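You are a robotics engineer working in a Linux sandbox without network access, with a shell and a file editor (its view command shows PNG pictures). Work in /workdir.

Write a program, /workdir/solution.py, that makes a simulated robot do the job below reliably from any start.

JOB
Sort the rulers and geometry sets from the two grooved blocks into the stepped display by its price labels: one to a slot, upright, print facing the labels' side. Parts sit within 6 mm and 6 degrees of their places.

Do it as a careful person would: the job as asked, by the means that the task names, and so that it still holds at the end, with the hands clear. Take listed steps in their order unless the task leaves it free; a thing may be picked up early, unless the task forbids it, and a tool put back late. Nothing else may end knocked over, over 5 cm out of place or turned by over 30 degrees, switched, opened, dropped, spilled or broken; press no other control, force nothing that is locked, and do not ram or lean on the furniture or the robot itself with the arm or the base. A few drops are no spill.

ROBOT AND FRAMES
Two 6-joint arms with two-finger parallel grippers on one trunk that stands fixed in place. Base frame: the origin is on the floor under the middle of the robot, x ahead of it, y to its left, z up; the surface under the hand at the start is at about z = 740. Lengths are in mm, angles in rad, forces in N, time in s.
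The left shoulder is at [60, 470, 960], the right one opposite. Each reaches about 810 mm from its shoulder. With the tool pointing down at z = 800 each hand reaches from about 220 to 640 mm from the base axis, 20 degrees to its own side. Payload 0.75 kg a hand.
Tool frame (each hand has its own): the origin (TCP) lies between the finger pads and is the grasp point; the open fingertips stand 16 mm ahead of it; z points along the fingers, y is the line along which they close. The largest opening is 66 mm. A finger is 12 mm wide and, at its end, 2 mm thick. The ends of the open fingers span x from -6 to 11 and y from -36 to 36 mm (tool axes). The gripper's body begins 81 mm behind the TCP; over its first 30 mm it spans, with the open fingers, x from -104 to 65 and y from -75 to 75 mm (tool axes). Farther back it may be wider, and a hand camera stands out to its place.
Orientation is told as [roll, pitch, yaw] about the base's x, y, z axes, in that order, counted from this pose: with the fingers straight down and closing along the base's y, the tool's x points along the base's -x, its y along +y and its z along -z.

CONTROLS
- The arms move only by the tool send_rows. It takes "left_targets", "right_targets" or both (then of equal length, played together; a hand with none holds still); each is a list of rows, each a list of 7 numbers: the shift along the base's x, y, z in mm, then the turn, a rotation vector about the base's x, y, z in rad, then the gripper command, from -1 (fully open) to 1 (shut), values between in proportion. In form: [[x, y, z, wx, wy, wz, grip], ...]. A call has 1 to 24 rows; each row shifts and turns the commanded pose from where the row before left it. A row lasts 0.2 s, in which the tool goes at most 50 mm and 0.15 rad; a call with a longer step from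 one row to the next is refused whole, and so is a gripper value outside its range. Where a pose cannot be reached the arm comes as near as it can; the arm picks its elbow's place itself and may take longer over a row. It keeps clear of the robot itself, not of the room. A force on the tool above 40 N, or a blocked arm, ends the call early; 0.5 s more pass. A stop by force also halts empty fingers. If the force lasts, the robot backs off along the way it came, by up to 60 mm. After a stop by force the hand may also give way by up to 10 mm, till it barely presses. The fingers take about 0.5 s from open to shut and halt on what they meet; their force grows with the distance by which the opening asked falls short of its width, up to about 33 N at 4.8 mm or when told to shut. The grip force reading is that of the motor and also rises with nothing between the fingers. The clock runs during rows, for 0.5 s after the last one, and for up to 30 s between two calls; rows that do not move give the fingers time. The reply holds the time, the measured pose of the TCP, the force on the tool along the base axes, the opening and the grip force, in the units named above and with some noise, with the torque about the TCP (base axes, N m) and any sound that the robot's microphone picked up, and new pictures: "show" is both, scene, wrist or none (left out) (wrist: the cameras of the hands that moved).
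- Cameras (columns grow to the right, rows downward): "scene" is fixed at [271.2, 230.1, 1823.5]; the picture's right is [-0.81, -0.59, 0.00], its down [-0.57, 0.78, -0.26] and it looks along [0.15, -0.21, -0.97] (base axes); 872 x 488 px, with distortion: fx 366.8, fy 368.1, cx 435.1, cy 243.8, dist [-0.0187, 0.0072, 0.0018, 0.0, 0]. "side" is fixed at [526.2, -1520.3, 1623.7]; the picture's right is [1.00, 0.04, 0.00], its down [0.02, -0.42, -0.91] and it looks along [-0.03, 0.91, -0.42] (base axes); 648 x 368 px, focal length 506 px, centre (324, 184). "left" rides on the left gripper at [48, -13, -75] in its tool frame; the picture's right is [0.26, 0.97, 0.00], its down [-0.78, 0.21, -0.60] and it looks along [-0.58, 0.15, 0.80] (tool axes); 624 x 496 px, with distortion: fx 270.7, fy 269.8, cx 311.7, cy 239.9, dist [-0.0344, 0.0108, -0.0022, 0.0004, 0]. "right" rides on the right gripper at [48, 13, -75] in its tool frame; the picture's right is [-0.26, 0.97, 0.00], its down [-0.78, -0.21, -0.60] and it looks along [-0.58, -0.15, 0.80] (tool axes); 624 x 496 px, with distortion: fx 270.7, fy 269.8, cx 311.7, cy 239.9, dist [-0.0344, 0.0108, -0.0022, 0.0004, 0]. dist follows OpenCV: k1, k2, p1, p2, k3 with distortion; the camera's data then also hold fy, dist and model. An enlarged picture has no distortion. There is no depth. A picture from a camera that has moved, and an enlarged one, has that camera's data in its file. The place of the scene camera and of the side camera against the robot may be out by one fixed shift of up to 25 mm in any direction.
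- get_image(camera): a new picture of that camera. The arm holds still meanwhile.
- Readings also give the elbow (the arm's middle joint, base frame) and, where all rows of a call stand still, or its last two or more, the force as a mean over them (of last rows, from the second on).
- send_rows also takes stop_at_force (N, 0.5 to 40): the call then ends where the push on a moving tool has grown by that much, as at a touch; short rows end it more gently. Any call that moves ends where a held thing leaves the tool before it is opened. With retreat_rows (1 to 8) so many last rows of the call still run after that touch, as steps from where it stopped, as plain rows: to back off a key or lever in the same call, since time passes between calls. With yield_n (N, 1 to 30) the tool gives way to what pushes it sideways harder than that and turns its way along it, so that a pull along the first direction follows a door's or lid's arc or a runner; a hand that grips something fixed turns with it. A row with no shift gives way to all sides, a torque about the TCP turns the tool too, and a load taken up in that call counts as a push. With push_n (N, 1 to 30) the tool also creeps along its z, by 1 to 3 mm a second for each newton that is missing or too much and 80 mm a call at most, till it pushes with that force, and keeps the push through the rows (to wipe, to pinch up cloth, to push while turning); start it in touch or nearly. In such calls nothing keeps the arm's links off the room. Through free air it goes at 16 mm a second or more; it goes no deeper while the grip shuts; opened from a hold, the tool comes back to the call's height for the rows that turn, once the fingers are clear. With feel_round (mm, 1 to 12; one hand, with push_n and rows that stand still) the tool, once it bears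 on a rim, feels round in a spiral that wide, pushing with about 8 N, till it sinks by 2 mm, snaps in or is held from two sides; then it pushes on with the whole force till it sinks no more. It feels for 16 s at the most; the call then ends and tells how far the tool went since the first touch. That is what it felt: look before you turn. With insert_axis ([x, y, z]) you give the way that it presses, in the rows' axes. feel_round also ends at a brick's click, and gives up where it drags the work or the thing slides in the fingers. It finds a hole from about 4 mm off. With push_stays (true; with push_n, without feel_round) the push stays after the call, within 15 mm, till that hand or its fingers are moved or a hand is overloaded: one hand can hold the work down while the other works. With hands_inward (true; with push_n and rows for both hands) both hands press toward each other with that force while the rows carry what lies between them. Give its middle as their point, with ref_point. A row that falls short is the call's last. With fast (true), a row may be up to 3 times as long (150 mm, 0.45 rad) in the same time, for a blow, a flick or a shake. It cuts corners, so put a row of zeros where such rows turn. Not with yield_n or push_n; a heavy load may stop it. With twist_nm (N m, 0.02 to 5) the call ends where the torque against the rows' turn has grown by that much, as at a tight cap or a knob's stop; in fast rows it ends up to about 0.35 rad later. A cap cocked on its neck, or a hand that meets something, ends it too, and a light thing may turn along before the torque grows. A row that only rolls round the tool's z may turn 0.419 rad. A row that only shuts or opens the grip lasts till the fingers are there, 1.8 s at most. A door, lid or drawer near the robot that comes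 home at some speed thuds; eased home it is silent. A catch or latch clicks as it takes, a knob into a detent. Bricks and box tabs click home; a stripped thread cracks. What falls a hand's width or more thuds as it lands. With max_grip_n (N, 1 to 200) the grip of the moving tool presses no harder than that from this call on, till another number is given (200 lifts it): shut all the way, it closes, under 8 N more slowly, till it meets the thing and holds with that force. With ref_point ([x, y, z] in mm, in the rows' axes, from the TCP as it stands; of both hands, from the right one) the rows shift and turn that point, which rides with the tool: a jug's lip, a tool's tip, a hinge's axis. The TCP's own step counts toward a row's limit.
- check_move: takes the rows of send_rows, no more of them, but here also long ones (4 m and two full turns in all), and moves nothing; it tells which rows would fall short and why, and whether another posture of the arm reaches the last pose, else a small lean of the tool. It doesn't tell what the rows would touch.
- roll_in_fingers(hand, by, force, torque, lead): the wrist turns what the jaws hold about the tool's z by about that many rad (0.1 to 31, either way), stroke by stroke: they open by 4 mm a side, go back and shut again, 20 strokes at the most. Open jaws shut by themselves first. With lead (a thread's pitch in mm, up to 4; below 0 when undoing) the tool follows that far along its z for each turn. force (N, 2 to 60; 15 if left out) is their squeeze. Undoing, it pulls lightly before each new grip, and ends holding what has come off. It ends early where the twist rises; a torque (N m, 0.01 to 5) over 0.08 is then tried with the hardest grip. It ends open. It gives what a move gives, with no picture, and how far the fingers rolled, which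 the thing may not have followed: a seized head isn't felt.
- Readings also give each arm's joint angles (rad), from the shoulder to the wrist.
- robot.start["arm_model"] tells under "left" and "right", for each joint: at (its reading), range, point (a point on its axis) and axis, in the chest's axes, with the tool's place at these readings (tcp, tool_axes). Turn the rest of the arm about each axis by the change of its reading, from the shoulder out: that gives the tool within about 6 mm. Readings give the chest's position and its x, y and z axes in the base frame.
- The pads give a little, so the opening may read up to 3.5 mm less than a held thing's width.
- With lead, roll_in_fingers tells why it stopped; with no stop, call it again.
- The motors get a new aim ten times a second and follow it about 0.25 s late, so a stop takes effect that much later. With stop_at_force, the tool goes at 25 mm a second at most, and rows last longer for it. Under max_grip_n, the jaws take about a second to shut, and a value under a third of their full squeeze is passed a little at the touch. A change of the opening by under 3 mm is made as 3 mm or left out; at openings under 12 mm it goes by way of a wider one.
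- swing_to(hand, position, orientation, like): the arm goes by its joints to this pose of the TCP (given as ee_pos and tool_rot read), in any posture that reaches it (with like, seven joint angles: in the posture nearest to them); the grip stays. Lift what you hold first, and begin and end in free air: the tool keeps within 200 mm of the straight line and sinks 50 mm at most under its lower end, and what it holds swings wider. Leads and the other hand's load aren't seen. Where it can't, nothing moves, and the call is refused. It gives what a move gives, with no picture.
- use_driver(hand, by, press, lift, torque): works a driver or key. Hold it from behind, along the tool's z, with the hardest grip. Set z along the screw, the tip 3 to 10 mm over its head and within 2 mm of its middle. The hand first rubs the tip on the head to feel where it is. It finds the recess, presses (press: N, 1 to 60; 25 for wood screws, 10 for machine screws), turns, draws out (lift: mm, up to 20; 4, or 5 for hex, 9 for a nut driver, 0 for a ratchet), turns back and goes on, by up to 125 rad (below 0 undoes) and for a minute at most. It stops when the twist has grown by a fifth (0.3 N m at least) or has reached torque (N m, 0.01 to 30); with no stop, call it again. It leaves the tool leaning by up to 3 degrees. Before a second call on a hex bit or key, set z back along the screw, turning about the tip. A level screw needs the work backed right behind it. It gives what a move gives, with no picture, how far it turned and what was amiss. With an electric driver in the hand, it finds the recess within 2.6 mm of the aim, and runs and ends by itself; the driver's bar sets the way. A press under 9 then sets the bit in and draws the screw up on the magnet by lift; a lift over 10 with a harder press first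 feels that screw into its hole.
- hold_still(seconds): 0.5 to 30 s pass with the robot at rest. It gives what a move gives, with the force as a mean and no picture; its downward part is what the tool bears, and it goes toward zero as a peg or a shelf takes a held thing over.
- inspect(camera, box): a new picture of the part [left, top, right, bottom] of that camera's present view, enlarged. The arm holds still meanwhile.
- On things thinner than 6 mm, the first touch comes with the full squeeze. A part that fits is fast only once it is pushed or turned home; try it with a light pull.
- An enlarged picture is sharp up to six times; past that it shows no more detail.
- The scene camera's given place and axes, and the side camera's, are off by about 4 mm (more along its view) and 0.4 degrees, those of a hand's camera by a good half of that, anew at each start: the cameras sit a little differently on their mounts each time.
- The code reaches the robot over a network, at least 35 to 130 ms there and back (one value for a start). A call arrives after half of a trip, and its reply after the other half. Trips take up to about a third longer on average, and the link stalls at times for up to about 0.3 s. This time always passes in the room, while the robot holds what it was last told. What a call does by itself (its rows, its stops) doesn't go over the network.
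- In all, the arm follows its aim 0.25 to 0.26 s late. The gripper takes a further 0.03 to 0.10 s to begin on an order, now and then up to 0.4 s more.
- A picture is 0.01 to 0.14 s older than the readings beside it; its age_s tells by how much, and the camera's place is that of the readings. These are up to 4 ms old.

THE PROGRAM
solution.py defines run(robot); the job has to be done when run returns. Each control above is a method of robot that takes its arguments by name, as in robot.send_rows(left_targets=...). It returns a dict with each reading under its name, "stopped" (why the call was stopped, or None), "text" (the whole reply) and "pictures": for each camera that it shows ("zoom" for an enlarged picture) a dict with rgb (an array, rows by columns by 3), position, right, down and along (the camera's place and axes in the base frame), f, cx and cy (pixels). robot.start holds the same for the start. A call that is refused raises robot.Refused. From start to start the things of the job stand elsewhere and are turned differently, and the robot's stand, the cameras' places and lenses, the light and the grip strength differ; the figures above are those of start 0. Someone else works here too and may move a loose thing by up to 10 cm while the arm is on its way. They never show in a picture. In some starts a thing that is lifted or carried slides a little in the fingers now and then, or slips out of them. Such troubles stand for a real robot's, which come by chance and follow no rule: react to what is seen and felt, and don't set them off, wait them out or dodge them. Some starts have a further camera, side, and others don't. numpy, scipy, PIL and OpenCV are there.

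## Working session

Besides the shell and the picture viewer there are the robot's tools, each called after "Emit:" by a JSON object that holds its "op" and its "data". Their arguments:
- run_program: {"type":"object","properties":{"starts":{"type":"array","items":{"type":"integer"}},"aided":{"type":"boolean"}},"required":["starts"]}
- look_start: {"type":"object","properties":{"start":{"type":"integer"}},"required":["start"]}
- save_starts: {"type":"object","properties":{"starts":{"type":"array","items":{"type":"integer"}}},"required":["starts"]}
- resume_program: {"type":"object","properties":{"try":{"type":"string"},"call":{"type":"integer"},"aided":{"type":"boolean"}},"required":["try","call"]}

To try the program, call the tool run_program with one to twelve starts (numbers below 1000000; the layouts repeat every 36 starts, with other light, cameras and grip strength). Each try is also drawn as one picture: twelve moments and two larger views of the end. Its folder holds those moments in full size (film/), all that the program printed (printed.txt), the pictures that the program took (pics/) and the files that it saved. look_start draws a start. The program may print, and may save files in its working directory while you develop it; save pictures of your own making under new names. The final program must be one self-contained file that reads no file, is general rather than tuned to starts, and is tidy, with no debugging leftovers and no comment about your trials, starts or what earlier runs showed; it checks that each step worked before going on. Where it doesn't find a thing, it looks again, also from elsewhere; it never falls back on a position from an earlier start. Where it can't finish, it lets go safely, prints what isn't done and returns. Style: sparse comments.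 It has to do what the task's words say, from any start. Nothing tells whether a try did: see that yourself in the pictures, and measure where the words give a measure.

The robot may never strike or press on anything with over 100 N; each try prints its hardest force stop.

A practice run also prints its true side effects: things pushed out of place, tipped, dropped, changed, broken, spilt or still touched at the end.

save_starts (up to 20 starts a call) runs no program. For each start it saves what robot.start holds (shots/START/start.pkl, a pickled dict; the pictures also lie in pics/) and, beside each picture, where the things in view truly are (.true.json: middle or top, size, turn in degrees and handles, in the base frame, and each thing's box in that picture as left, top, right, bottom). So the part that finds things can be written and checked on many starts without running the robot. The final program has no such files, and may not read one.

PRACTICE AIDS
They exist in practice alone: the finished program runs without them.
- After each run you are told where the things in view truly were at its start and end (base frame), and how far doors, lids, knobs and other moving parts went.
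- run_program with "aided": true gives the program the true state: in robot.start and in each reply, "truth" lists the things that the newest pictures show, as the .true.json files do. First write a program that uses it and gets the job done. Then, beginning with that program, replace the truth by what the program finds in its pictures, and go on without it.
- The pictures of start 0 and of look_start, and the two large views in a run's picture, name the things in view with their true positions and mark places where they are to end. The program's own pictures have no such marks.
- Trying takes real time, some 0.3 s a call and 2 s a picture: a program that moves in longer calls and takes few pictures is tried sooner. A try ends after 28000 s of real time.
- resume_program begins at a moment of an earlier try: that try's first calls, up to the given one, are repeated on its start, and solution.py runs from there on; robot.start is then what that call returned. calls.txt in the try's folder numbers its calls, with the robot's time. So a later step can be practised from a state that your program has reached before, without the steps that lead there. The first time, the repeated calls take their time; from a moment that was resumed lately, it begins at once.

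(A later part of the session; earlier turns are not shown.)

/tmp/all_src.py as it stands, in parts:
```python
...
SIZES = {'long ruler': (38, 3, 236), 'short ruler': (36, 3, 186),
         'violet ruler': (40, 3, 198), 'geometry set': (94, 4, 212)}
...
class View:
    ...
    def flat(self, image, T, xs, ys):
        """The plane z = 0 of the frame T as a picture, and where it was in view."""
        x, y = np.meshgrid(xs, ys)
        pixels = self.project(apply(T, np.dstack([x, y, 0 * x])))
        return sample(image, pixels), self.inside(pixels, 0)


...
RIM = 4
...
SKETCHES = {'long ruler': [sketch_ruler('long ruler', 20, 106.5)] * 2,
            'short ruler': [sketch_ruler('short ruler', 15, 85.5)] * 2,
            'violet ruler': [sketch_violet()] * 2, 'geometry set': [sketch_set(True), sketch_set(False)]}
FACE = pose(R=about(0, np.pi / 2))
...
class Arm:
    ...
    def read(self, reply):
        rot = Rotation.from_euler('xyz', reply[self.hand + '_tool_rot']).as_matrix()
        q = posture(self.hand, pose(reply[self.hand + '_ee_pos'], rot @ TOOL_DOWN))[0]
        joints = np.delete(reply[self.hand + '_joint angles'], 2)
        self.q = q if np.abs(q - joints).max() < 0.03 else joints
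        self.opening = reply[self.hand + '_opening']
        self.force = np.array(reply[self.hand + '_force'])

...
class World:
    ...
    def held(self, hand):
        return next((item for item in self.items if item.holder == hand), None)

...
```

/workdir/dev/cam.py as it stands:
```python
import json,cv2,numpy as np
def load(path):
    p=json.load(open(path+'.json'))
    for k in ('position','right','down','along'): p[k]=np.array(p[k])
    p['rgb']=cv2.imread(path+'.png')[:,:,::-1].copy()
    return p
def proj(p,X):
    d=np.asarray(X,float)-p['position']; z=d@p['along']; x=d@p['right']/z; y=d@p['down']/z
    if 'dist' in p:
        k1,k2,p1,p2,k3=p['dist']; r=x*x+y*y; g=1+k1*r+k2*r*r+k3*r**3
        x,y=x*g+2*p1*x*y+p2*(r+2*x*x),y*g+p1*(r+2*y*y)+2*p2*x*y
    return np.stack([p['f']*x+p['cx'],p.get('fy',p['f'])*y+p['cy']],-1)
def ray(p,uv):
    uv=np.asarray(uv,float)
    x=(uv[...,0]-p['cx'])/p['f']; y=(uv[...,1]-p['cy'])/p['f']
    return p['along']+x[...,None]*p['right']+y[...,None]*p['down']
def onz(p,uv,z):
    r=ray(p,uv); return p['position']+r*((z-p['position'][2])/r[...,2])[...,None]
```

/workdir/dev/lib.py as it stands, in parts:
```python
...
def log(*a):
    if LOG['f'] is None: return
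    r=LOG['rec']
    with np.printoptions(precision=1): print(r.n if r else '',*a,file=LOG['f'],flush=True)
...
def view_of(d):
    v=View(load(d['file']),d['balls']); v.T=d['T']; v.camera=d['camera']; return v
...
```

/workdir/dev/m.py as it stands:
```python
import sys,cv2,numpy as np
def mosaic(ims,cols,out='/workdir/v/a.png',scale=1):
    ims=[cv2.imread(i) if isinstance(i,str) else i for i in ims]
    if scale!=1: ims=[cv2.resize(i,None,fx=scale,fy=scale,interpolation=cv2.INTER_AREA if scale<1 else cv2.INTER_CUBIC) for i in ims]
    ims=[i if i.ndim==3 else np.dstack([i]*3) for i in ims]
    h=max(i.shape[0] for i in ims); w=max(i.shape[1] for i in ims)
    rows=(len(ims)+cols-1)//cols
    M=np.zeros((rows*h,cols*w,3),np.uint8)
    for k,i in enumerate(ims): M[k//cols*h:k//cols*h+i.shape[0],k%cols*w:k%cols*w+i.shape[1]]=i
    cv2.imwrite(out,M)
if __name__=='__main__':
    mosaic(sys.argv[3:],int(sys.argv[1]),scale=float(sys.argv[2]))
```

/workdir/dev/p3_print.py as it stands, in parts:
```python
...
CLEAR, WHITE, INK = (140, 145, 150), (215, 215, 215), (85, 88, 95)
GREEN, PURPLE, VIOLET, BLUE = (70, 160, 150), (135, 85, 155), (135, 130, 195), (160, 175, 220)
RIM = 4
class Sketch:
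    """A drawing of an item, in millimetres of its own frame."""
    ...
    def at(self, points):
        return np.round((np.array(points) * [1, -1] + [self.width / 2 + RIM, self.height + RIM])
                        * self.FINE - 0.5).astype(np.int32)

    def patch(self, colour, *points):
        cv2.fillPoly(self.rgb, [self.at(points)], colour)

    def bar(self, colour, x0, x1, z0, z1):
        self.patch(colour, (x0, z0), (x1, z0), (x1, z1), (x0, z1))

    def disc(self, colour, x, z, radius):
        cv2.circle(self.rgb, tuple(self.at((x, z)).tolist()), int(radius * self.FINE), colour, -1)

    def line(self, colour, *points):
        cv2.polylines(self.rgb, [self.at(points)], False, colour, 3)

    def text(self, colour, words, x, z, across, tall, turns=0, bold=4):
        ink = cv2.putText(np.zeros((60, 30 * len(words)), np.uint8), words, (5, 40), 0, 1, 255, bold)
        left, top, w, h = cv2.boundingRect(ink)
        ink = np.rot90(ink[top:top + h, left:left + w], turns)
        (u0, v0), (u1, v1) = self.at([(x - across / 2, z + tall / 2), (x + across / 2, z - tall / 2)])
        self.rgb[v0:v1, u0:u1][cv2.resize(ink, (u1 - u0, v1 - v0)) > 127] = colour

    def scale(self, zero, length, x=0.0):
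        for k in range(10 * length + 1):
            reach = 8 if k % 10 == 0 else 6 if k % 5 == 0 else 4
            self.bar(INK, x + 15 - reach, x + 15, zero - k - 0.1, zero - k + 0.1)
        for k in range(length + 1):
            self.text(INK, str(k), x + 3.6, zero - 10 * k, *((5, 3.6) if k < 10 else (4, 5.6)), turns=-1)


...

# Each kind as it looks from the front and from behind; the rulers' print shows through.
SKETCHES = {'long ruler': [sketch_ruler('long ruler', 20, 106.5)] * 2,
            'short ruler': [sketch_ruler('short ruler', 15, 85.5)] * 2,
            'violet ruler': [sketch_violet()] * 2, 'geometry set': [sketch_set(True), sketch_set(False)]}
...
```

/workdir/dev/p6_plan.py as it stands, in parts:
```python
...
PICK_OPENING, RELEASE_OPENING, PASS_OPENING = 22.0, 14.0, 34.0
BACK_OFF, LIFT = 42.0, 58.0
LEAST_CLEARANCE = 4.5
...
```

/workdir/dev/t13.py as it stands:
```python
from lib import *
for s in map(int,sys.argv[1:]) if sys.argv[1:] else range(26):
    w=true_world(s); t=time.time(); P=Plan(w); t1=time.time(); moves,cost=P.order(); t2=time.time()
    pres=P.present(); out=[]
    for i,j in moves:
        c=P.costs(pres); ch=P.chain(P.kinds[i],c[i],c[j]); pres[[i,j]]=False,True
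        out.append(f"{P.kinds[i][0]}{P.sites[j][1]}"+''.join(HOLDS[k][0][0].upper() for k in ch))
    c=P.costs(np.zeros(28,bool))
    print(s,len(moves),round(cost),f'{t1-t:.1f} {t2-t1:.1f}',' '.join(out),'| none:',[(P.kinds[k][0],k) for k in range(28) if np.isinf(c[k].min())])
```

```bash
cd /workdir/dev; cat > t26.py <<'E'
from lib import *
H=pickle.load(open('/tmp/held.pkl','rb')); ims=[]
for kind,side in (('long ruler',0),('short ruler',0),('violet ruler',0),('geometry set',-1),('geometry set',1)):
    w,_,h=SIZES[kind]; F=4; xs=np.arange(-w/2-RIM+.5/F,w/2+RIM,1/F); zs=np.arange(h+RIM-.5/F,-RIM,-1/F); acc=0; n=0
    for d in H:
        if d['kind']==kind and d['sc']>.2 and d['sc']>d['sc2'] and d['s']*side>=0 and abs(d['s'])>.6:
            v=view_of(d); im,ok=v.flat(v.rgb,d['fit']@FACE,xs,zs); L=np.log(im+12); wt=ok[...,None]*d['px']
            acc=acc+(L-L[ok].mean())*wt; n=n+wt
    im=np.clip(np.exp(1.5*acc/np.maximum(n,1e-3))*130,0,255).astype(np.uint8); sk=cv2.resize(SKETCHES[kind][side>0].rgb,im.shape[1::-1],interpolation=cv2.INTER_AREA)
    for x in (im,sk):
        x=np.ascontiguousarray(x[...,::-1])
        for a in (-w/2,w/2):
            for z in np.arange(0,h+1,h/8): cv2.circle(x,(int((a+w/2+RIM)*F),int((h+RIM-z)*F)),2,(0,0,255),-1)
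        ims.append(cv2.copyMakeBorder(x,980-len(x),0,0,2,0))
cv2.imwrite('/workdir/v/a.png',np.hstack(ims[:8]))
E
python t26.py
```

```text
(no output)
```

View /workdir/v/a.png

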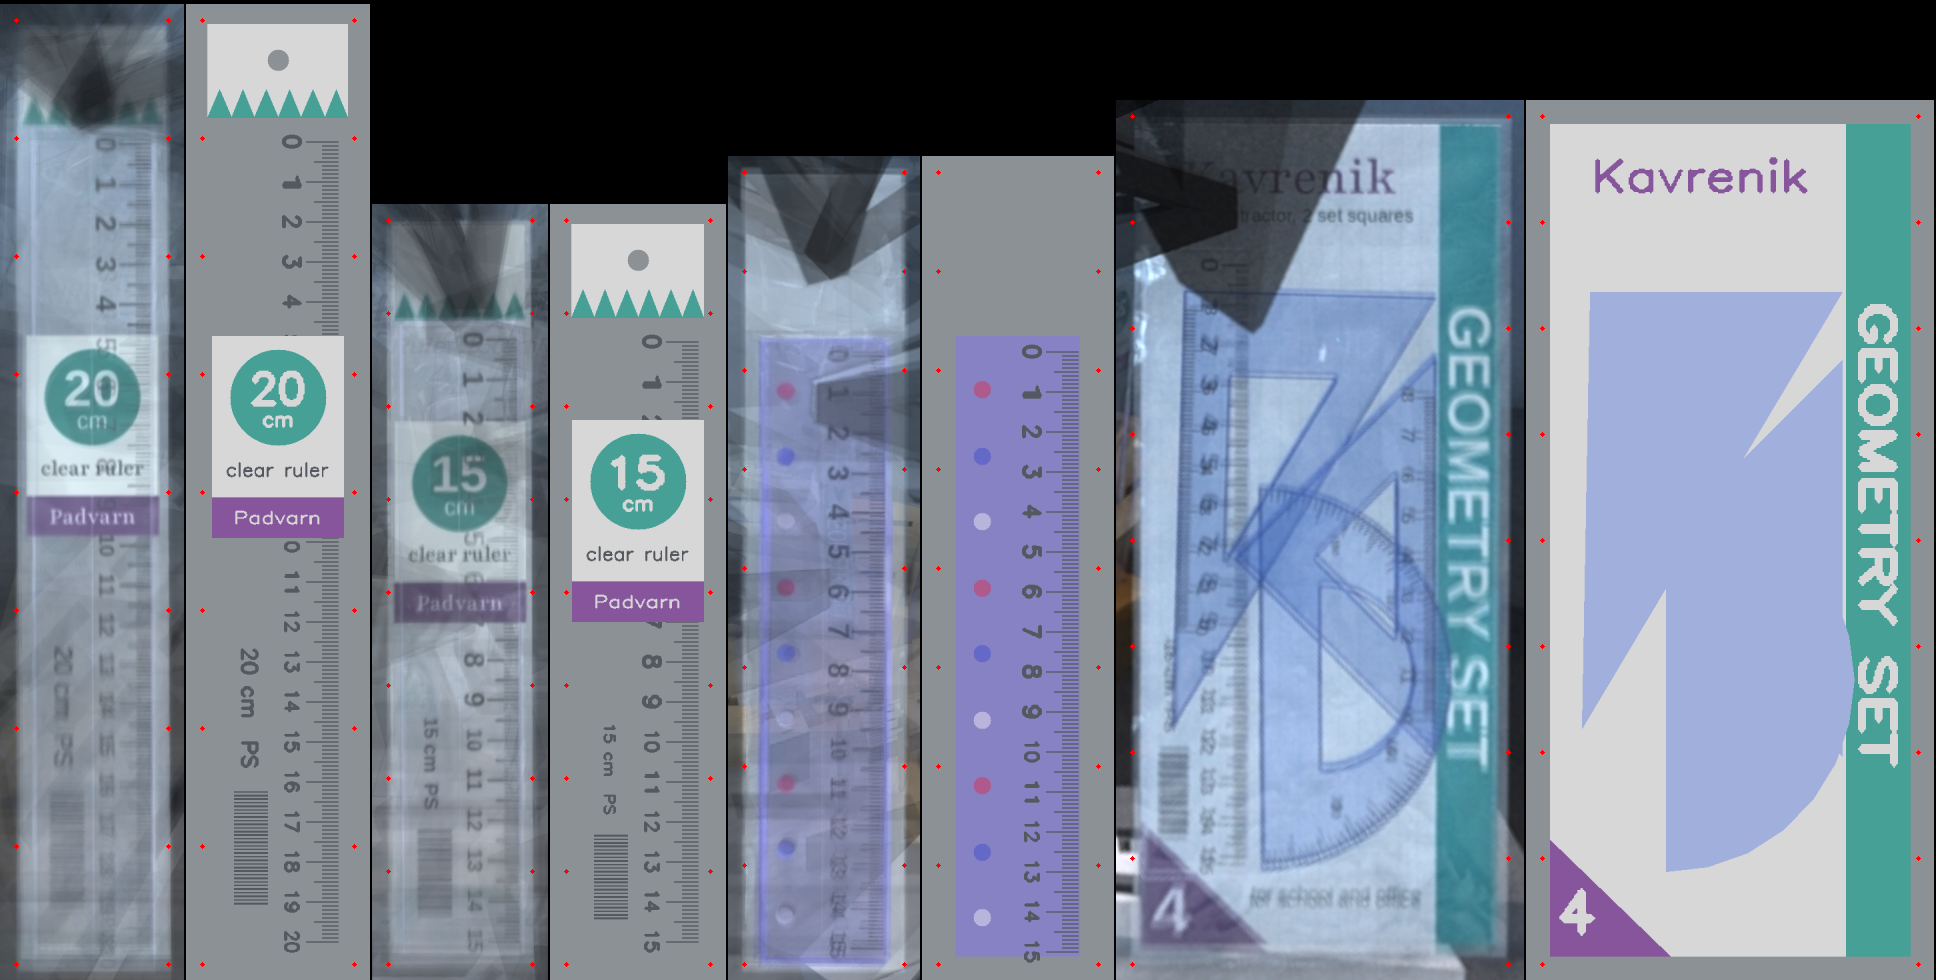

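```bash
cd /workdir/dev; cat > ed.py <<'E'
def sub(f,a,b,n=1):
    s=open(f).read(); assert a in s,(f,a[:60]); assert n==0 or s.count(a)==1,(f,a[:60],s.count(a)); open(f,'w').write(s.replace(a,b))
def cut(f,a,b,new=''):
    s=open(f).read(); i=s.index(a); j=s.index(b,i) if b else len(s); open(f,'w').write(s[:i]+new+s[j:])
E
python - <<'E'
from ed import *
f='p3_print.py'
cut(f,'    def scale(self','# Each kind as it looks','''    def scale(self, zero, length, unit):
        for k in range(10 * length + 1):
            reach = 8 if k % 10 == 0 else 6 if k % 5 == 0 else 4
            self.bar(INK, 15 - reach, 15, zero - k * unit - 0.1, zero - k * unit + 0.1)
        for k in range(length + 1):
            self.text(INK, str(k), 3.6, zero - 10 * k * unit, *((5, 3.6) if k < 10 else (4, 5.6)), turns=-1)


def sketch_ruler(kind, length, band):
    s = Sketch(kind)
    edge, top = s.width / 2 - 1.5, s.height - 1.2
    s.scale(10 * length + 5.8, length, 0.995)
    s.bar(WHITE, -edge, edge, top - 23.5, top)
    s.disc(CLEAR, 0, top - 9, 2.8)
    for x in np.linspace(-edge, edge, 7)[:-1]:
        s.patch(GREEN, (x, top - 23.5), (x + edge / 3, top - 23.5), (x + edge / 6, top - 16.5))
    s.bar(WHITE, -16.4, 16.4, band, band + 50)
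    s.bar(PURPLE, -16.4, 16.4, band, band + 10)
    s.disc(GREEN, 0, band + 34.7, 12)
    s.text(WHITE, str(length), 0, band + 37, 13.5, 9)
    s.text(WHITE, 'cm', 0, band + 28.7, 7.5, 3.2)
    s.text(INK, 'clear ruler', 0, band + 17, 25.5, 3.8, bold=2)
    s.text(WHITE, 'Padvarn', 0, band + 5, 21, 3.6, bold=2)
    s.text(INK, f'{length} cm  PS', -7, 2.8 * length + 8.8, 0.22 * length, 1.5 * length, turns=-1)
    for z in np.arange(0.5 * length + 5.5, 1.9 * length + 5.5, 0.9):
        s.bar(INK, -11, -2.5, z, z + 0.25)
    return s


def sketch_violet():
    s = Sketch('violet ruler')
    s.bar(BRIGHT_VIOLET, -16, 16, 1, 157)
    s.bar(VIOLET, -14.5, 14.5, 2, 156)
    s.scale(152.5, 15, 0.985)
    for k, colour in enumerate([(175, 90, 140), (100, 105, 200), (185, 180, 220)] * 3):
        s.disc(colour, -9.3, 143.3 - 16.35 * k, 2.2)
    return s


def sketch_set(front):
    s = Sketch('geometry set')
    s.bar(WHITE, -45, 45, 2, 210)
    if not front:
        s.bar(GREEN, -45, -37.5, 2, 210)
        s.bar(CLEAR, -24, 22, 157, 177)
        for z in np.arange(123, 45, -7.3):
            s.bar((185, 185, 185), -33, 34, z - 1.2, z + 1.2)
        return s
    s.bar(GREEN, 29.5, 45, 2, 210)
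    s.text(WHITE, 'GEOMETRY SET', 37, 107, 10, 114, turns=-1)
    s.patch(PURPLE, (-45, 5), (-45, 33), (-14, 5))
    s.text(WHITE, '4', -37, 14, 9, 12)
    s.text(PURPLE, 'Kavrenik', -7, 197, 51, 9, bold=2)
    s.bar(CLEAR, -40, -33, 33, 55)
    arc = np.c_[np.cos(np.linspace(-1.57, 1.57, 15)), np.sin(np.linspace(-1.57, 1.57, 15))]
    tools = [[(-34, 168), (29, 167), (-36, 60)], [(29, 152), (28, 53), (-21, 102)], (-15, 71) + 47.5 * arc]
    holes = [[(-23, 147), (4, 147), (-23, 101)], [(19, 122), (19, 82), (-1, 102)], (0, 72) + 23.5 * arc]
    for colour, shapes in ((BLUE, tools), (WHITE, holes)):
        for shape in shapes:
            s.patch(colour, *shape)
    for shape in tools + holes:
        s.outline(DARK_BLUE, *shape)
    return s


''')
sub(f,'''    def line(self, colour, *points):
        cv2.polylines(self.rgb, [self.at(points)], False, colour, 3)''','''    def outline(self, colour, *points):
        cv2.polylines(self.rgb, [self.at(points)], True, colour, 4)''')
sub(f,"GREEN, PURPLE, VIOLET, BLUE = (70, 160, 150), (135, 85, 155), (135, 130, 195), (160, 175, 220)","GREEN, PURPLE = (70, 160, 150), (135, 85, 155)\nVIOLET, BRIGHT_VIOLET, BLUE, DARK_BLUE = (138, 135, 180), (135, 128, 215), (175, 188, 220), (115, 135, 200)")
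sub(f,"20, 106.5)","20, 107.6)"); sub(f,"15, 85.5)","15, 86.0)")
sub('p6_plan.py','BACK_OFF, LIFT = 42.0, 58.0','BACK_OFF, LIFT, HOVER = 42.0, 62.0, 18.0')
E
python t13.py 2>&1 | cut -c1-150
```

```text
0 11 35 2.4 0.2 g1RL v1L s0RL v2RL s1L s2LRL l0L l1L l3RL l2RL g2R | none: [('v', 24), ('g', 27)]
1 11 55 2.5 0.3 s2R v1LRL v2RL g1RL s1LRLR l1RLR g2LRL g3RL s3RLR l3RLR l2LR | none: [('l', 0), ('v', 2), ('l', 14), ('s', 18)]
2 11 54 2.5 0.3 v1LR s0R s1LRLR l0R l1RLR g2R g3L v2RLR s2RLR s3LR l2LRLR | none: [('l', 0), ('g', 25)]
3 9 43 2.5 0.2 g3LRL v2LR v1RLR s0LR s2LR s1R l2RLR l0LR l1LR | none: [('g', 25), ('g', 26)]
4 14 21 2.0 0.5 l0L l2LR l1R s2LR s0RL s1LR v1LR g1L v2L g2R l3R g3R s3R v3R | none: []
5 14 39 2.3 0.3 l0L s0L s2L s3RL l1L l2RL v1L v3LRL l3RL v2RLR g1L g2R g3RLR s1RL | none: []
6 9 13 2.0 0.2 g1R v1R s0R s1L l0LR g2L v2LR v3L s3L | none: [('l', 0), ('l', 7), ('l', 9), ('g', 12)]
7 14 12 2.0 0.3 s3L l2L l3L l1R s2L g1R v3R g2L g3R l0R s0R s1RL v1L v2L | none: []
8 11 30 2.5 0.3 s1L s2RLRL l0L l1L l2RL s0L v1R v2LR g1RLR g3LR g2R | none: [('l', 17), ('s', 21)]
9 13 40 2.7 0.3 s0RL s1L l0L g1RL v2RL g2R v3LRL s3LRL l2L l3RL v1L l1RL g3LR | none: []
10 14 32 2.2 0.3 l0L s0L s2L s3RL l1L l3RL v3LR l2RL v1L v2RLR g1L g2R g3R s1RL | none: []
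11 12 28 1.8 0.2 s1L s2LRL l0L l2L l1RL s0RL v1LR v2LR g1R v3R g2R g3LR | none: [('l', 17), ('s', 21)]
12 14 25 1.9 0.4 l0L l2RL l1LRL l3RL s0L s1L v1L g1L s2RL g2R s3R v3R g3L v2L | none: []
13 14 17 1.8 0.3 g2RL g3L g1R v1RL s0R s1L l0R v2L s2RL l1RL l2L l3L s3L v3L | none: []
14 9 28 1.9 0.2 v1L s1RLRL v2RLR g3RLR g1LR s0L l0L l1L g2R | none: [('l', 16), ('l', 17), ('s', 21), ('v', 24)]
15 12 37 1.7 0.2 s0L l0L l3R s1RLR g1L v1LRL s2LR g2R s3R v3LRLR g3R v2R | none: [('l', 15), ('l', 16)]
16 14 34 1.8 0.3 l2LR l1R l0LRL s2LR s0RL s1LR v1L v2LR g1RL g2R l3R s3R v3R g3LR | none: []
17 14 20 1.7 0.3 l0L l2R g1L s0L s1L s2RL v1L v2L g2R l3R s3R l1LRL g3R v3R | none: []
18 14 15 2.1 0.6 g1L s0R l0R g2R s1L v1L v2R l1RLR s2R s3L g3R l3LR l2LR v3L | none: []
19 8 9 2.5 0.3 v3L s1L l0L s2RL v1R g1L s0L g2R | none: [('l', 0), ('v', 2), ('l', 7), ('l', 9), ('g', 12)]
20 14 19 2.6 0.6 g3RL v3RL l1L s3L l2L l0R l3RL s0R g1L s1L v1L v2L g2R s2RL | none: []
21 14 40 2.6 0.4 s0R l0RLR s2RLR l1R s1LRL v1RL g2L g3R l3LR l2LR v2L s3L v3L g1RL | none: []
22 14 35 2.7 0.5 l2RL l3LRL s0L s1L s2RL s3RL v1L v2L v3R g1L g3R g2RL l0RL l1LRL | none: []
23 13 29 2.9 0.6 l0L g1L s2L g2R v3R g3RLR s3RL l3L s1L v2LRL l1RL s0R v1L | none: [('l', 7)]
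24 14 25 2.8 0.5 g3R l0R s0R g1R g2LR v3RL s2L s3RLRL l1L v1L v2L l2L s1L l3RL | none: []
25 14 21 2.6 0.5 s2L g1R g2R g3LR v3L s1RL l1L v1L v2RL l0R s3RL l2L s0L l3RL | none: []
```

```bash
cd /workdir; ls; ls dev; wc -l dev/p*.py; cat dev/p1_geom.py
```

```text
dev
lay.py
pics
runs
shots
solution.py
start0
v
__pycache__
at2.py
atlas.py
base0.py
cam.py
ed.py
fitblock.py
fitgeo.py
lib.py
m.py
mock.py
mock0.py
ov.py
p1_geom.py
p2_vision.py
p3_print.py
p4_motion.py
p5_world.py
p6_plan.py
p7_look.py
p8_job.py
reach.py
rec.py
replay.py
signs.pkl
stub_job.txt
t1.py
t10.py
t11.py
t12.py
t13.py
t14.py
t15.py
t16.py
t2.py
t20.py
t21.py
t22.py
t23.py
t24.py
t25.py
t26.py
t3.py
t4.py
t5.py
t6.py
t7.py
t8.py
t9.py
  357 dev/p1_geom.py
  334 dev/p2_vision.py
  182 dev/p3_print.py
  195 dev/p4_motion.py
  136 dev/p5_world.py
  191 dev/p6_plan.py
  159 dev/p7_look.py
  172 dev/p8_job.py
 1726 total
"""Sorts rulers and geometry sets from two grooved blocks into the stepped display."""
import copy
import functools
import itertools
from dataclasses import dataclass

import cv2
import numpy as np
from scipy.ndimage import gaussian_filter1d
from scipy.optimize import least_squares
from scipy.spatial.transform import Rotation

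# ---------------------------------------------------------------- the things

TABLE = 740.0
UP = np.array([0.0, 0.0, 1.0])

# An item's frame: origin in the middle of its foot, z up, print toward -y.
SIZES = {'long ruler': (38, 3, 236), 'short ruler': (36, 3, 186),
         'violet ruler': (40, 3, 198), 'geometry set': (94, 4, 212)}

# The display's frame: origin under its middle, labels toward -y.
DISPLAY_HALF = (180.0, 84.0)
STEP_Y = (-63.0, -21.0, 21.0, 63.0)
STEP_Z = (52.0, 67.0, 82.0, 97.0)
COLUMNS = ((-140.0, 22.0, 4.0), (-64.0, 21.0, 4.0), (12.0, 23.0, 4.0), (116.0, 50.0, 4.7))
SLOTS = [(c, r) for c in range(4) for r in range(4) if r > 0 or c < 2]
SLOT_DEPTH = 44.0

BLOCK_HALF = (95.0, 100.0)
BLOCK_TOP = 45.0
GROOVE_Y = (-78.0, -26.0, 26.0, 78.0)
GROOVE_HALF = (87.0, 3.0)
GROOVE_DEPTH = 36.0
SIGN_HALF, SIGN_LEAN = 210.0, 0.29

# ---------------------------------------------------------------- poses


def unit(v):
    v = np.asarray(v, float)
    return v / np.linalg.norm(v, axis=-1, keepdims=True)


def about(axis, angle):
    angle = np.asarray(angle, float)
    i, j = (axis + 1) % 3, (axis + 2) % 3
    R = np.zeros(angle.shape + (3, 3))
    R[..., axis, axis] = 1
    R[..., i, i] = R[..., j, j] = np.cos(angle)
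    R[..., j, i] = np.sin(angle)
    R[..., i, j] = -R[..., j, i]
    return R


def turn(vector):
    return Rotation.from_rotvec(vector).as_matrix()


def turn_vector(R):
    return Rotation.from_matrix(R).as_rotvec()


def pose(p=(0, 0, 0), R=np.eye(3)):
    p, R = np.asarray(p, float), np.asarray(R, float)
    T = np.zeros(np.broadcast_shapes(p.shape[:-1], R.shape[:-2]) + (4, 4))
    T[..., :3, :3], T[..., :3, 3], T[..., 3, 3] = R, p, 1
    return T


def inverse(T):
    R = np.swapaxes(T[..., :3, :3], -1, -2)
    return pose(-(R @ T[..., :3, 3:])[..., 0], R)


def apply(T, points):
    points = np.asarray(points, float)
    shift = T[..., :3, 3] if points.ndim == 1 else T[..., None, :3, 3]
    return points @ np.swapaxes(T[..., :3, :3], -1, -2) + shift


def shifted(T, shift):
    return pose(T[..., :3, 3] + shift, T[..., :3, :3])


def nudged(T, x):
    return T @ pose(x[:3], turn(x[3:6]))


def on_table(x, y, yaw):
    return pose([x, y, TABLE], about(2, yaw))


def yaw_of(T):
    return np.arctan2(T[1, 0], T[0, 0])


def gap(A, B):
    return np.linalg.norm(A[:3, 3] - B[:3, 3]), np.linalg.norm(turn_vector(A[:3, :3] @ B[:3, :3].T))


def between(A, B, fractions):
    f = np.asarray(fractions, float)[:, None]
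    R = turn(f * turn_vector(B[:3, :3] @ A[:3, :3].T)) @ A[:3, :3]
    return pose(A[:3, 3] + f * (B[:3, 3] - A[:3, 3]), R)


def footprint(shape, T):
    a, b = DISPLAY_HALF if shape == 'display' else BLOCK_HALF
    return apply(T, [[-a, -b, 0], [a, -b, 0], [a, b, 0], [-a, b, 0]])


def slot_mouth(slot):
    return np.array([COLUMNS[slot[0]][0], STEP_Y[slot[1]], STEP_Z[slot[1]]])


# ---------------------------------------------------------------- the arms

HANDS = ('left', 'right')
SIDE = {'left': 1.0, 'right': -1.0}
OTHER = {'left': 'right', 'right': 'left'}
TOOL_DOWN = np.diag([-1.0, 1.0, -1.0])
UPPER_ARM = np.array([59.55, 0.0, 300.0])
FOREARM, HAND_LENGTH = 300.0, 199.75
# The wrist always stays bent the same way, so that each pose has one posture.
LOW = np.array([-1.75, -1.3, 0.52, -2.95, 0.25, -2.95])
HIGH = np.array([1.75, 1.18, 2.75, 2.95, 2.1, 2.95])


def shoulder(hand):
    return np.array([60.0, 470.0 * SIDE[hand], 960.0])


def links(hand, q):
    s = -SIDE[hand]
    upper = about(2, s * q[..., 0]) @ about(1, q[..., 1])
    fore = upper @ about(1, q[..., 2])
    tool = fore @ about(2, s * q[..., 3]) @ about(1, q[..., 4]) @ about(2, s * q[..., 5])
    elbow = shoulder(hand) + upper @ UPPER_ARM
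    wrist = elbow + FOREARM * fore[..., 2]
    return elbow, wrist, pose(wrist + HAND_LENGTH * tool[..., 2], tool)


def forward(hand, q):
    return links(hand, np.asarray(q, float))[2]


def posture(hand, T):
    """Joint angles for tool poses, and whether they lie within the limits."""
    s, upper = -SIDE[hand], np.linalg.norm(UPPER_ARM)
    w = T[..., :3, 3] - HAND_LENGTH * T[..., :3, 2] - shoulder(hand)
    azimuth, d = np.arctan2(w[..., 1], w[..., 0]), np.linalg.norm(w, axis=-1)
    crook = np.arctan2(UPPER_ARM[0], UPPER_ARM[2])
    bend = np.arccos(np.clip((d * d - upper ** 2 - FOREARM ** 2) / (2 * upper * FOREARM), -1, 1))
    lean = (np.arctan2(np.hypot(w[..., 0], w[..., 1]), w[..., 2]) - crook
            - np.arctan2(FOREARM * np.sin(bend), upper + FOREARM * np.cos(bend)))
    M = np.swapaxes(about(2, azimuth) @ about(1, lean + bend + crook), -1, -2) @ T[..., :3, :3]
    q = np.stack([s * azimuth, lean, bend + crook, s * np.arctan2(M[..., 1, 2], M[..., 0, 2]),
                  np.arccos(np.clip(M[..., 2, 2], -1, 1)), s * np.arctan2(M[..., 2, 1], -M[..., 2, 0])], -1)
    return q, ((q >= LOW) & (q <= HIGH)).all(-1)


def stretch(hand, T):
    return np.linalg.norm(T[..., :3, 3] - HAND_LENGTH * T[..., :3, 2] - shoulder(hand), axis=-1)


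CAMERA_MOUNT = {'left': pose([47.65, -12.6, -74.9], turn([-0.5439, -0.4184, 1.2642])),
                'right': pose([47.75, 12.6, -75.8], turn([-0.4482, -0.5824, 1.7596]))}


# ---------------------------------------------------------------- bodies, as balls (x, y, z, radius) and boxes

FINGER = np.array([[2, 0.5, 12, 4.5], [-3, 3, 2, 5], [6, 3, 2, 5], [-6, 5.5, -10, 7], [9, 5.5, -10, 7],
                   [-9, 10, -24, 9], [13, 10, -24, 9], [-13, 14, -40, 11], [1, 14, -40, 11], [15, 14, -40, 11],
                   [-15, 16, -58, 12], [0, 16, -58, 12], [14, 16, -58, 12]], float)
GRIPPER = np.array([[2, y, -88, 22] for y in (-58, -35, -12, 12, 35, 58)]
                   + [[-12, 0, -115, 28], [0, 0, -150, 34], [0, 0, -195, 38], [-50, 0, -122, 16],
                      [-95, 0, -114, 28], [-78, 0, -122, 28], [30, 0, -86, 14]], float)


def body_balls(hand):
    return np.vstack([GRIPPER, [[49, -13 * SIDE[hand], -78, 15]]])


def hand_balls(hand, opening):
    finger = FINGER + [0, opening / 2, 0, 0]
    return np.vstack([finger, finger * [1, -1, 1, 1], body_balls(hand)])


def item_balls(kind, T):
    width, thick, height = SIZES[kind]
    x, z = np.meshgrid(np.linspace(2 - width / 2, width / 2 - 2, 2 + width // 40),
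                       np.linspace(2, height - 2, 12))
    return np.c_[apply(T, np.c_[x.ravel(), np.zeros(x.size), z.ravel()]), np.full(x.size, thick / 2 + 0.5)]


def arm_balls(hand, q, carried):
    """Centres (poses x balls x 3) and radii of an arm with the balls that ride on its tool."""
    elbow, wrist, T = links(hand, np.atleast_2d(q))
    f = np.linspace(0, 0.85, 6)[:, None]
    fore = elbow[:, None] + f * (wrist - elbow)[:, None]
    upper = shoulder(hand) + f[::2] * (elbow - shoulder(hand))[:, None]
    return (np.concatenate([apply(T, carried[:, :3]), fore, upper], 1),
            np.r_[carried[:, 3], np.full(6, 38.0), np.full(3, 62.0)])


def box(T, centre, half):
    return T @ pose(centre), np.asarray(half, float)


def item_box(kind, T, grow=0.0):
    size = np.array(SIZES[kind], float)
    return box(T, [0, 0, size[2] / 2], size / 2 + [0, grow, 0])


def display_boxes(T):
    return [box(T, [0, y, z / 2], [DISPLAY_HALF[0], 21, z / 2]) for y, z in zip(STEP_Y, STEP_Z)]


def block_box(T):
    return box(T, [0, 0, BLOCK_TOP / 2], [*BLOCK_HALF, BLOCK_TOP / 2])


def box_gaps(centres, radii, boxes):
    """Least distance from each set of balls to each box (poses x boxes)."""
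    into = inverse(np.array([b[0] for b in boxes])).astype(np.float32)
    half = np.array([b[1] for b in boxes], np.float32)
    n, m = centres.shape[:2]
    flat = centres.reshape(-1, 3).astype(np.float32)
    over = [np.abs(flat @ into[:, k, :3].T + into[:, k, 3]) - half[:, k] for k in range(3)]
    d = np.sqrt(sum(np.maximum(o, 0) ** 2 for o in over))
    return (d.reshape(n, m, -1) - radii[None, :, None].astype(np.float32)).min(1)


def ball_gaps(centres, radii, others, other_radii):
    a, b = centres.astype(np.float32), others.astype(np.float32)
    square = (a * a).sum(-1)[..., None] + (b * b).sum(-1)[..., None, :] - 2 * a @ np.swapaxes(b, -1, -2)
    return (np.sqrt(np.maximum(square, 0)) - radii[:, None] - other_radii).min((-1, -2))


class Space:
    """What one arm, with its load, has to keep clear of."""

    def __init__(self, hand, carried, boxes, other=None):
        self.hand, self.carried, self.boxes, self.other = hand, carried, boxes, other

    def clearance(self, q):
        centres, radii = arm_balls(self.hand, q, self.carried)
        clear = box_gaps(centres[:, :-3], radii[:-3], self.boxes).min(1)
        if self.other is not None:
            clear = np.minimum(clear, ball_gaps(centres, radii, *self.other) - 8)
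        n = len(self.carried)
        ahead = self.carried[:, 2] > -140
        own = ball_gaps(centres[:, :n][:, ahead], radii[:n][ahead], centres[:, n:], radii[n:])
        return np.where(own < 0, own, np.minimum(clear, own + 25))

    def clearance_at(self, T):
        q, ok = posture(self.hand, T.reshape(-1, 4, 4))
        clear = np.full(len(q), -100.0)
        if ok.any():
            clear[ok] = self.clearance(q[ok])
        return clear


# ---------------------------------------------------------------- paths

LEVER = np.array([550.0, 550.0, 450.0, 300.0, 350.0, 220.0])


def joint_line(a, b, spacing):
    n = int(np.ceil(np.linalg.norm((b - a) * LEVER) / spacing)) + 1
    return np.linspace(a, b, max(n, 2))


def free_path(space, start, goal, margin, rng, tries=700):
    """Corners of a path in joint space, by two trees that grow toward each other."""
    def run(a, b):
        line = joint_line(a, b, 22)
        blocked = np.flatnonzero(space.clearance(line[1:]) < margin)
        return (b, True) if not len(blocked) else (line[max(blocked[0] - 1, 0)], False)

    def grow(tree, target, limit):
        nodes, parents = tree
        far = np.linalg.norm((np.array(nodes) - target) * LEVER, axis=1)
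        k = int(far.argmin())
        q, whole = run(nodes[k], nodes[k] + (target - nodes[k]) * min(1, limit / max(far[k], 1e-6)))
        if not whole and np.linalg.norm((q - nodes[k]) * LEVER) < 20:
            return None, False
        nodes.append(q)
        parents.append(k)
        return q, whole

    def branch(tree):
        k, out = len(tree[0]) - 1, []
        while k >= 0:
            out.append(tree[0][k])
            k = tree[1][k]
        return out

    if run(start, goal)[1]:
        return [start, goal]
    trees = [([start], [-1]), ([goal], [-1])]
    for k in range(tries):
        a, b = trees[k % 2], trees[1 - k % 2]
        near = (start, goal, (start + goal) / 2)[rng.integers(3)]
        target = np.clip(near + rng.normal(size=6) * rng.uniform(60, 450) / LEVER, LOW, HIGH)
        q, _ = grow(a, target, 450)
        if q is not None and grow(b, q, np.inf)[1]:
            path = branch(trees[0])[::-1] + branch(trees[1])[1:]
            break
    else:
        return None
    for _ in range(30):
        if len(path) < 3:
            break
        i, j = np.sort(rng.choice(len(path) - 1, 2, replace=False))
        a = path[i] + (path[i + 1] - path[i]) * rng.choice([0, rng.random()])
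        b = path[j + 1] + (path[j] - path[j + 1]) * rng.choice([0, rng.random()])
        if run(a, b)[1]:
            path = path[:i + 1] + [a, b] + path[j + 1:]
            path = [q for k, q in enumerate(path) if k == 0 or np.abs(q - path[k - 1]).max() > 1e-6]
    return path


def way_out(space, q, margin, rng):
    """Postures that lead from a tight place to one with the given margin."""
    path, clear = [q], space.clearance(q)[0]
    floor = min(clear - 1.5, 0.6 * margin)
    while clear < margin + 1 and len(path) < 60:
        T = forward(space.hand, path[-1])
        ways = unit(np.vstack([UP, -T[:3, 2], unit(rng.normal(size=(40, 3))) + 0.2 * UP]))
        steps = np.arange(1, 11) * 7.0
        poses = shifted(T, ways[:, None] * steps[:, None])
        qs, _ = posture(space.hand, poses)
        c = space.clearance_at(poses).reshape(len(ways), -1)
        c[np.abs(np.diff(qs, axis=1, prepend=np.broadcast_to(path[-1], (len(ways), 1, 6)))).max(-1) > 0.3] = -100
        open_so_far = np.minimum.accumulate(c, axis=1) >= floor
        gain = np.where(open_so_far, np.minimum(c, margin + 2) - 0.03 * steps, -100)
        i, j = np.unravel_index(gain.argmax(), gain.shape)
        if gain[i, j] == -100 or c[i, j] < clear + 0.3:
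            break
        path.extend(qs[i, :j + 1])
        clear = c[i, j]
    return path, clear


def route(space, start, goal, rng, margin=28.0):
    """Dense postures from start to goal, or None."""
    for wanted in (margin, 0.7 * margin, 0.5 * margin):
        (head, a), (tail, b) = way_out(space, start, wanted, rng), way_out(space, goal, wanted, rng)
        middle = free_path(space, head[-1], tail[-1], min(wanted, a - 0.5, b - 0.5), rng)
        if middle is not None and min(a, b) > 4:
            corners = head[:-1] + middle + tail[-2::-1]
            return np.vstack([start] + [joint_line(p, q, 8)[1:] for p, q in zip(corners, corners[1:])])
    return None
```

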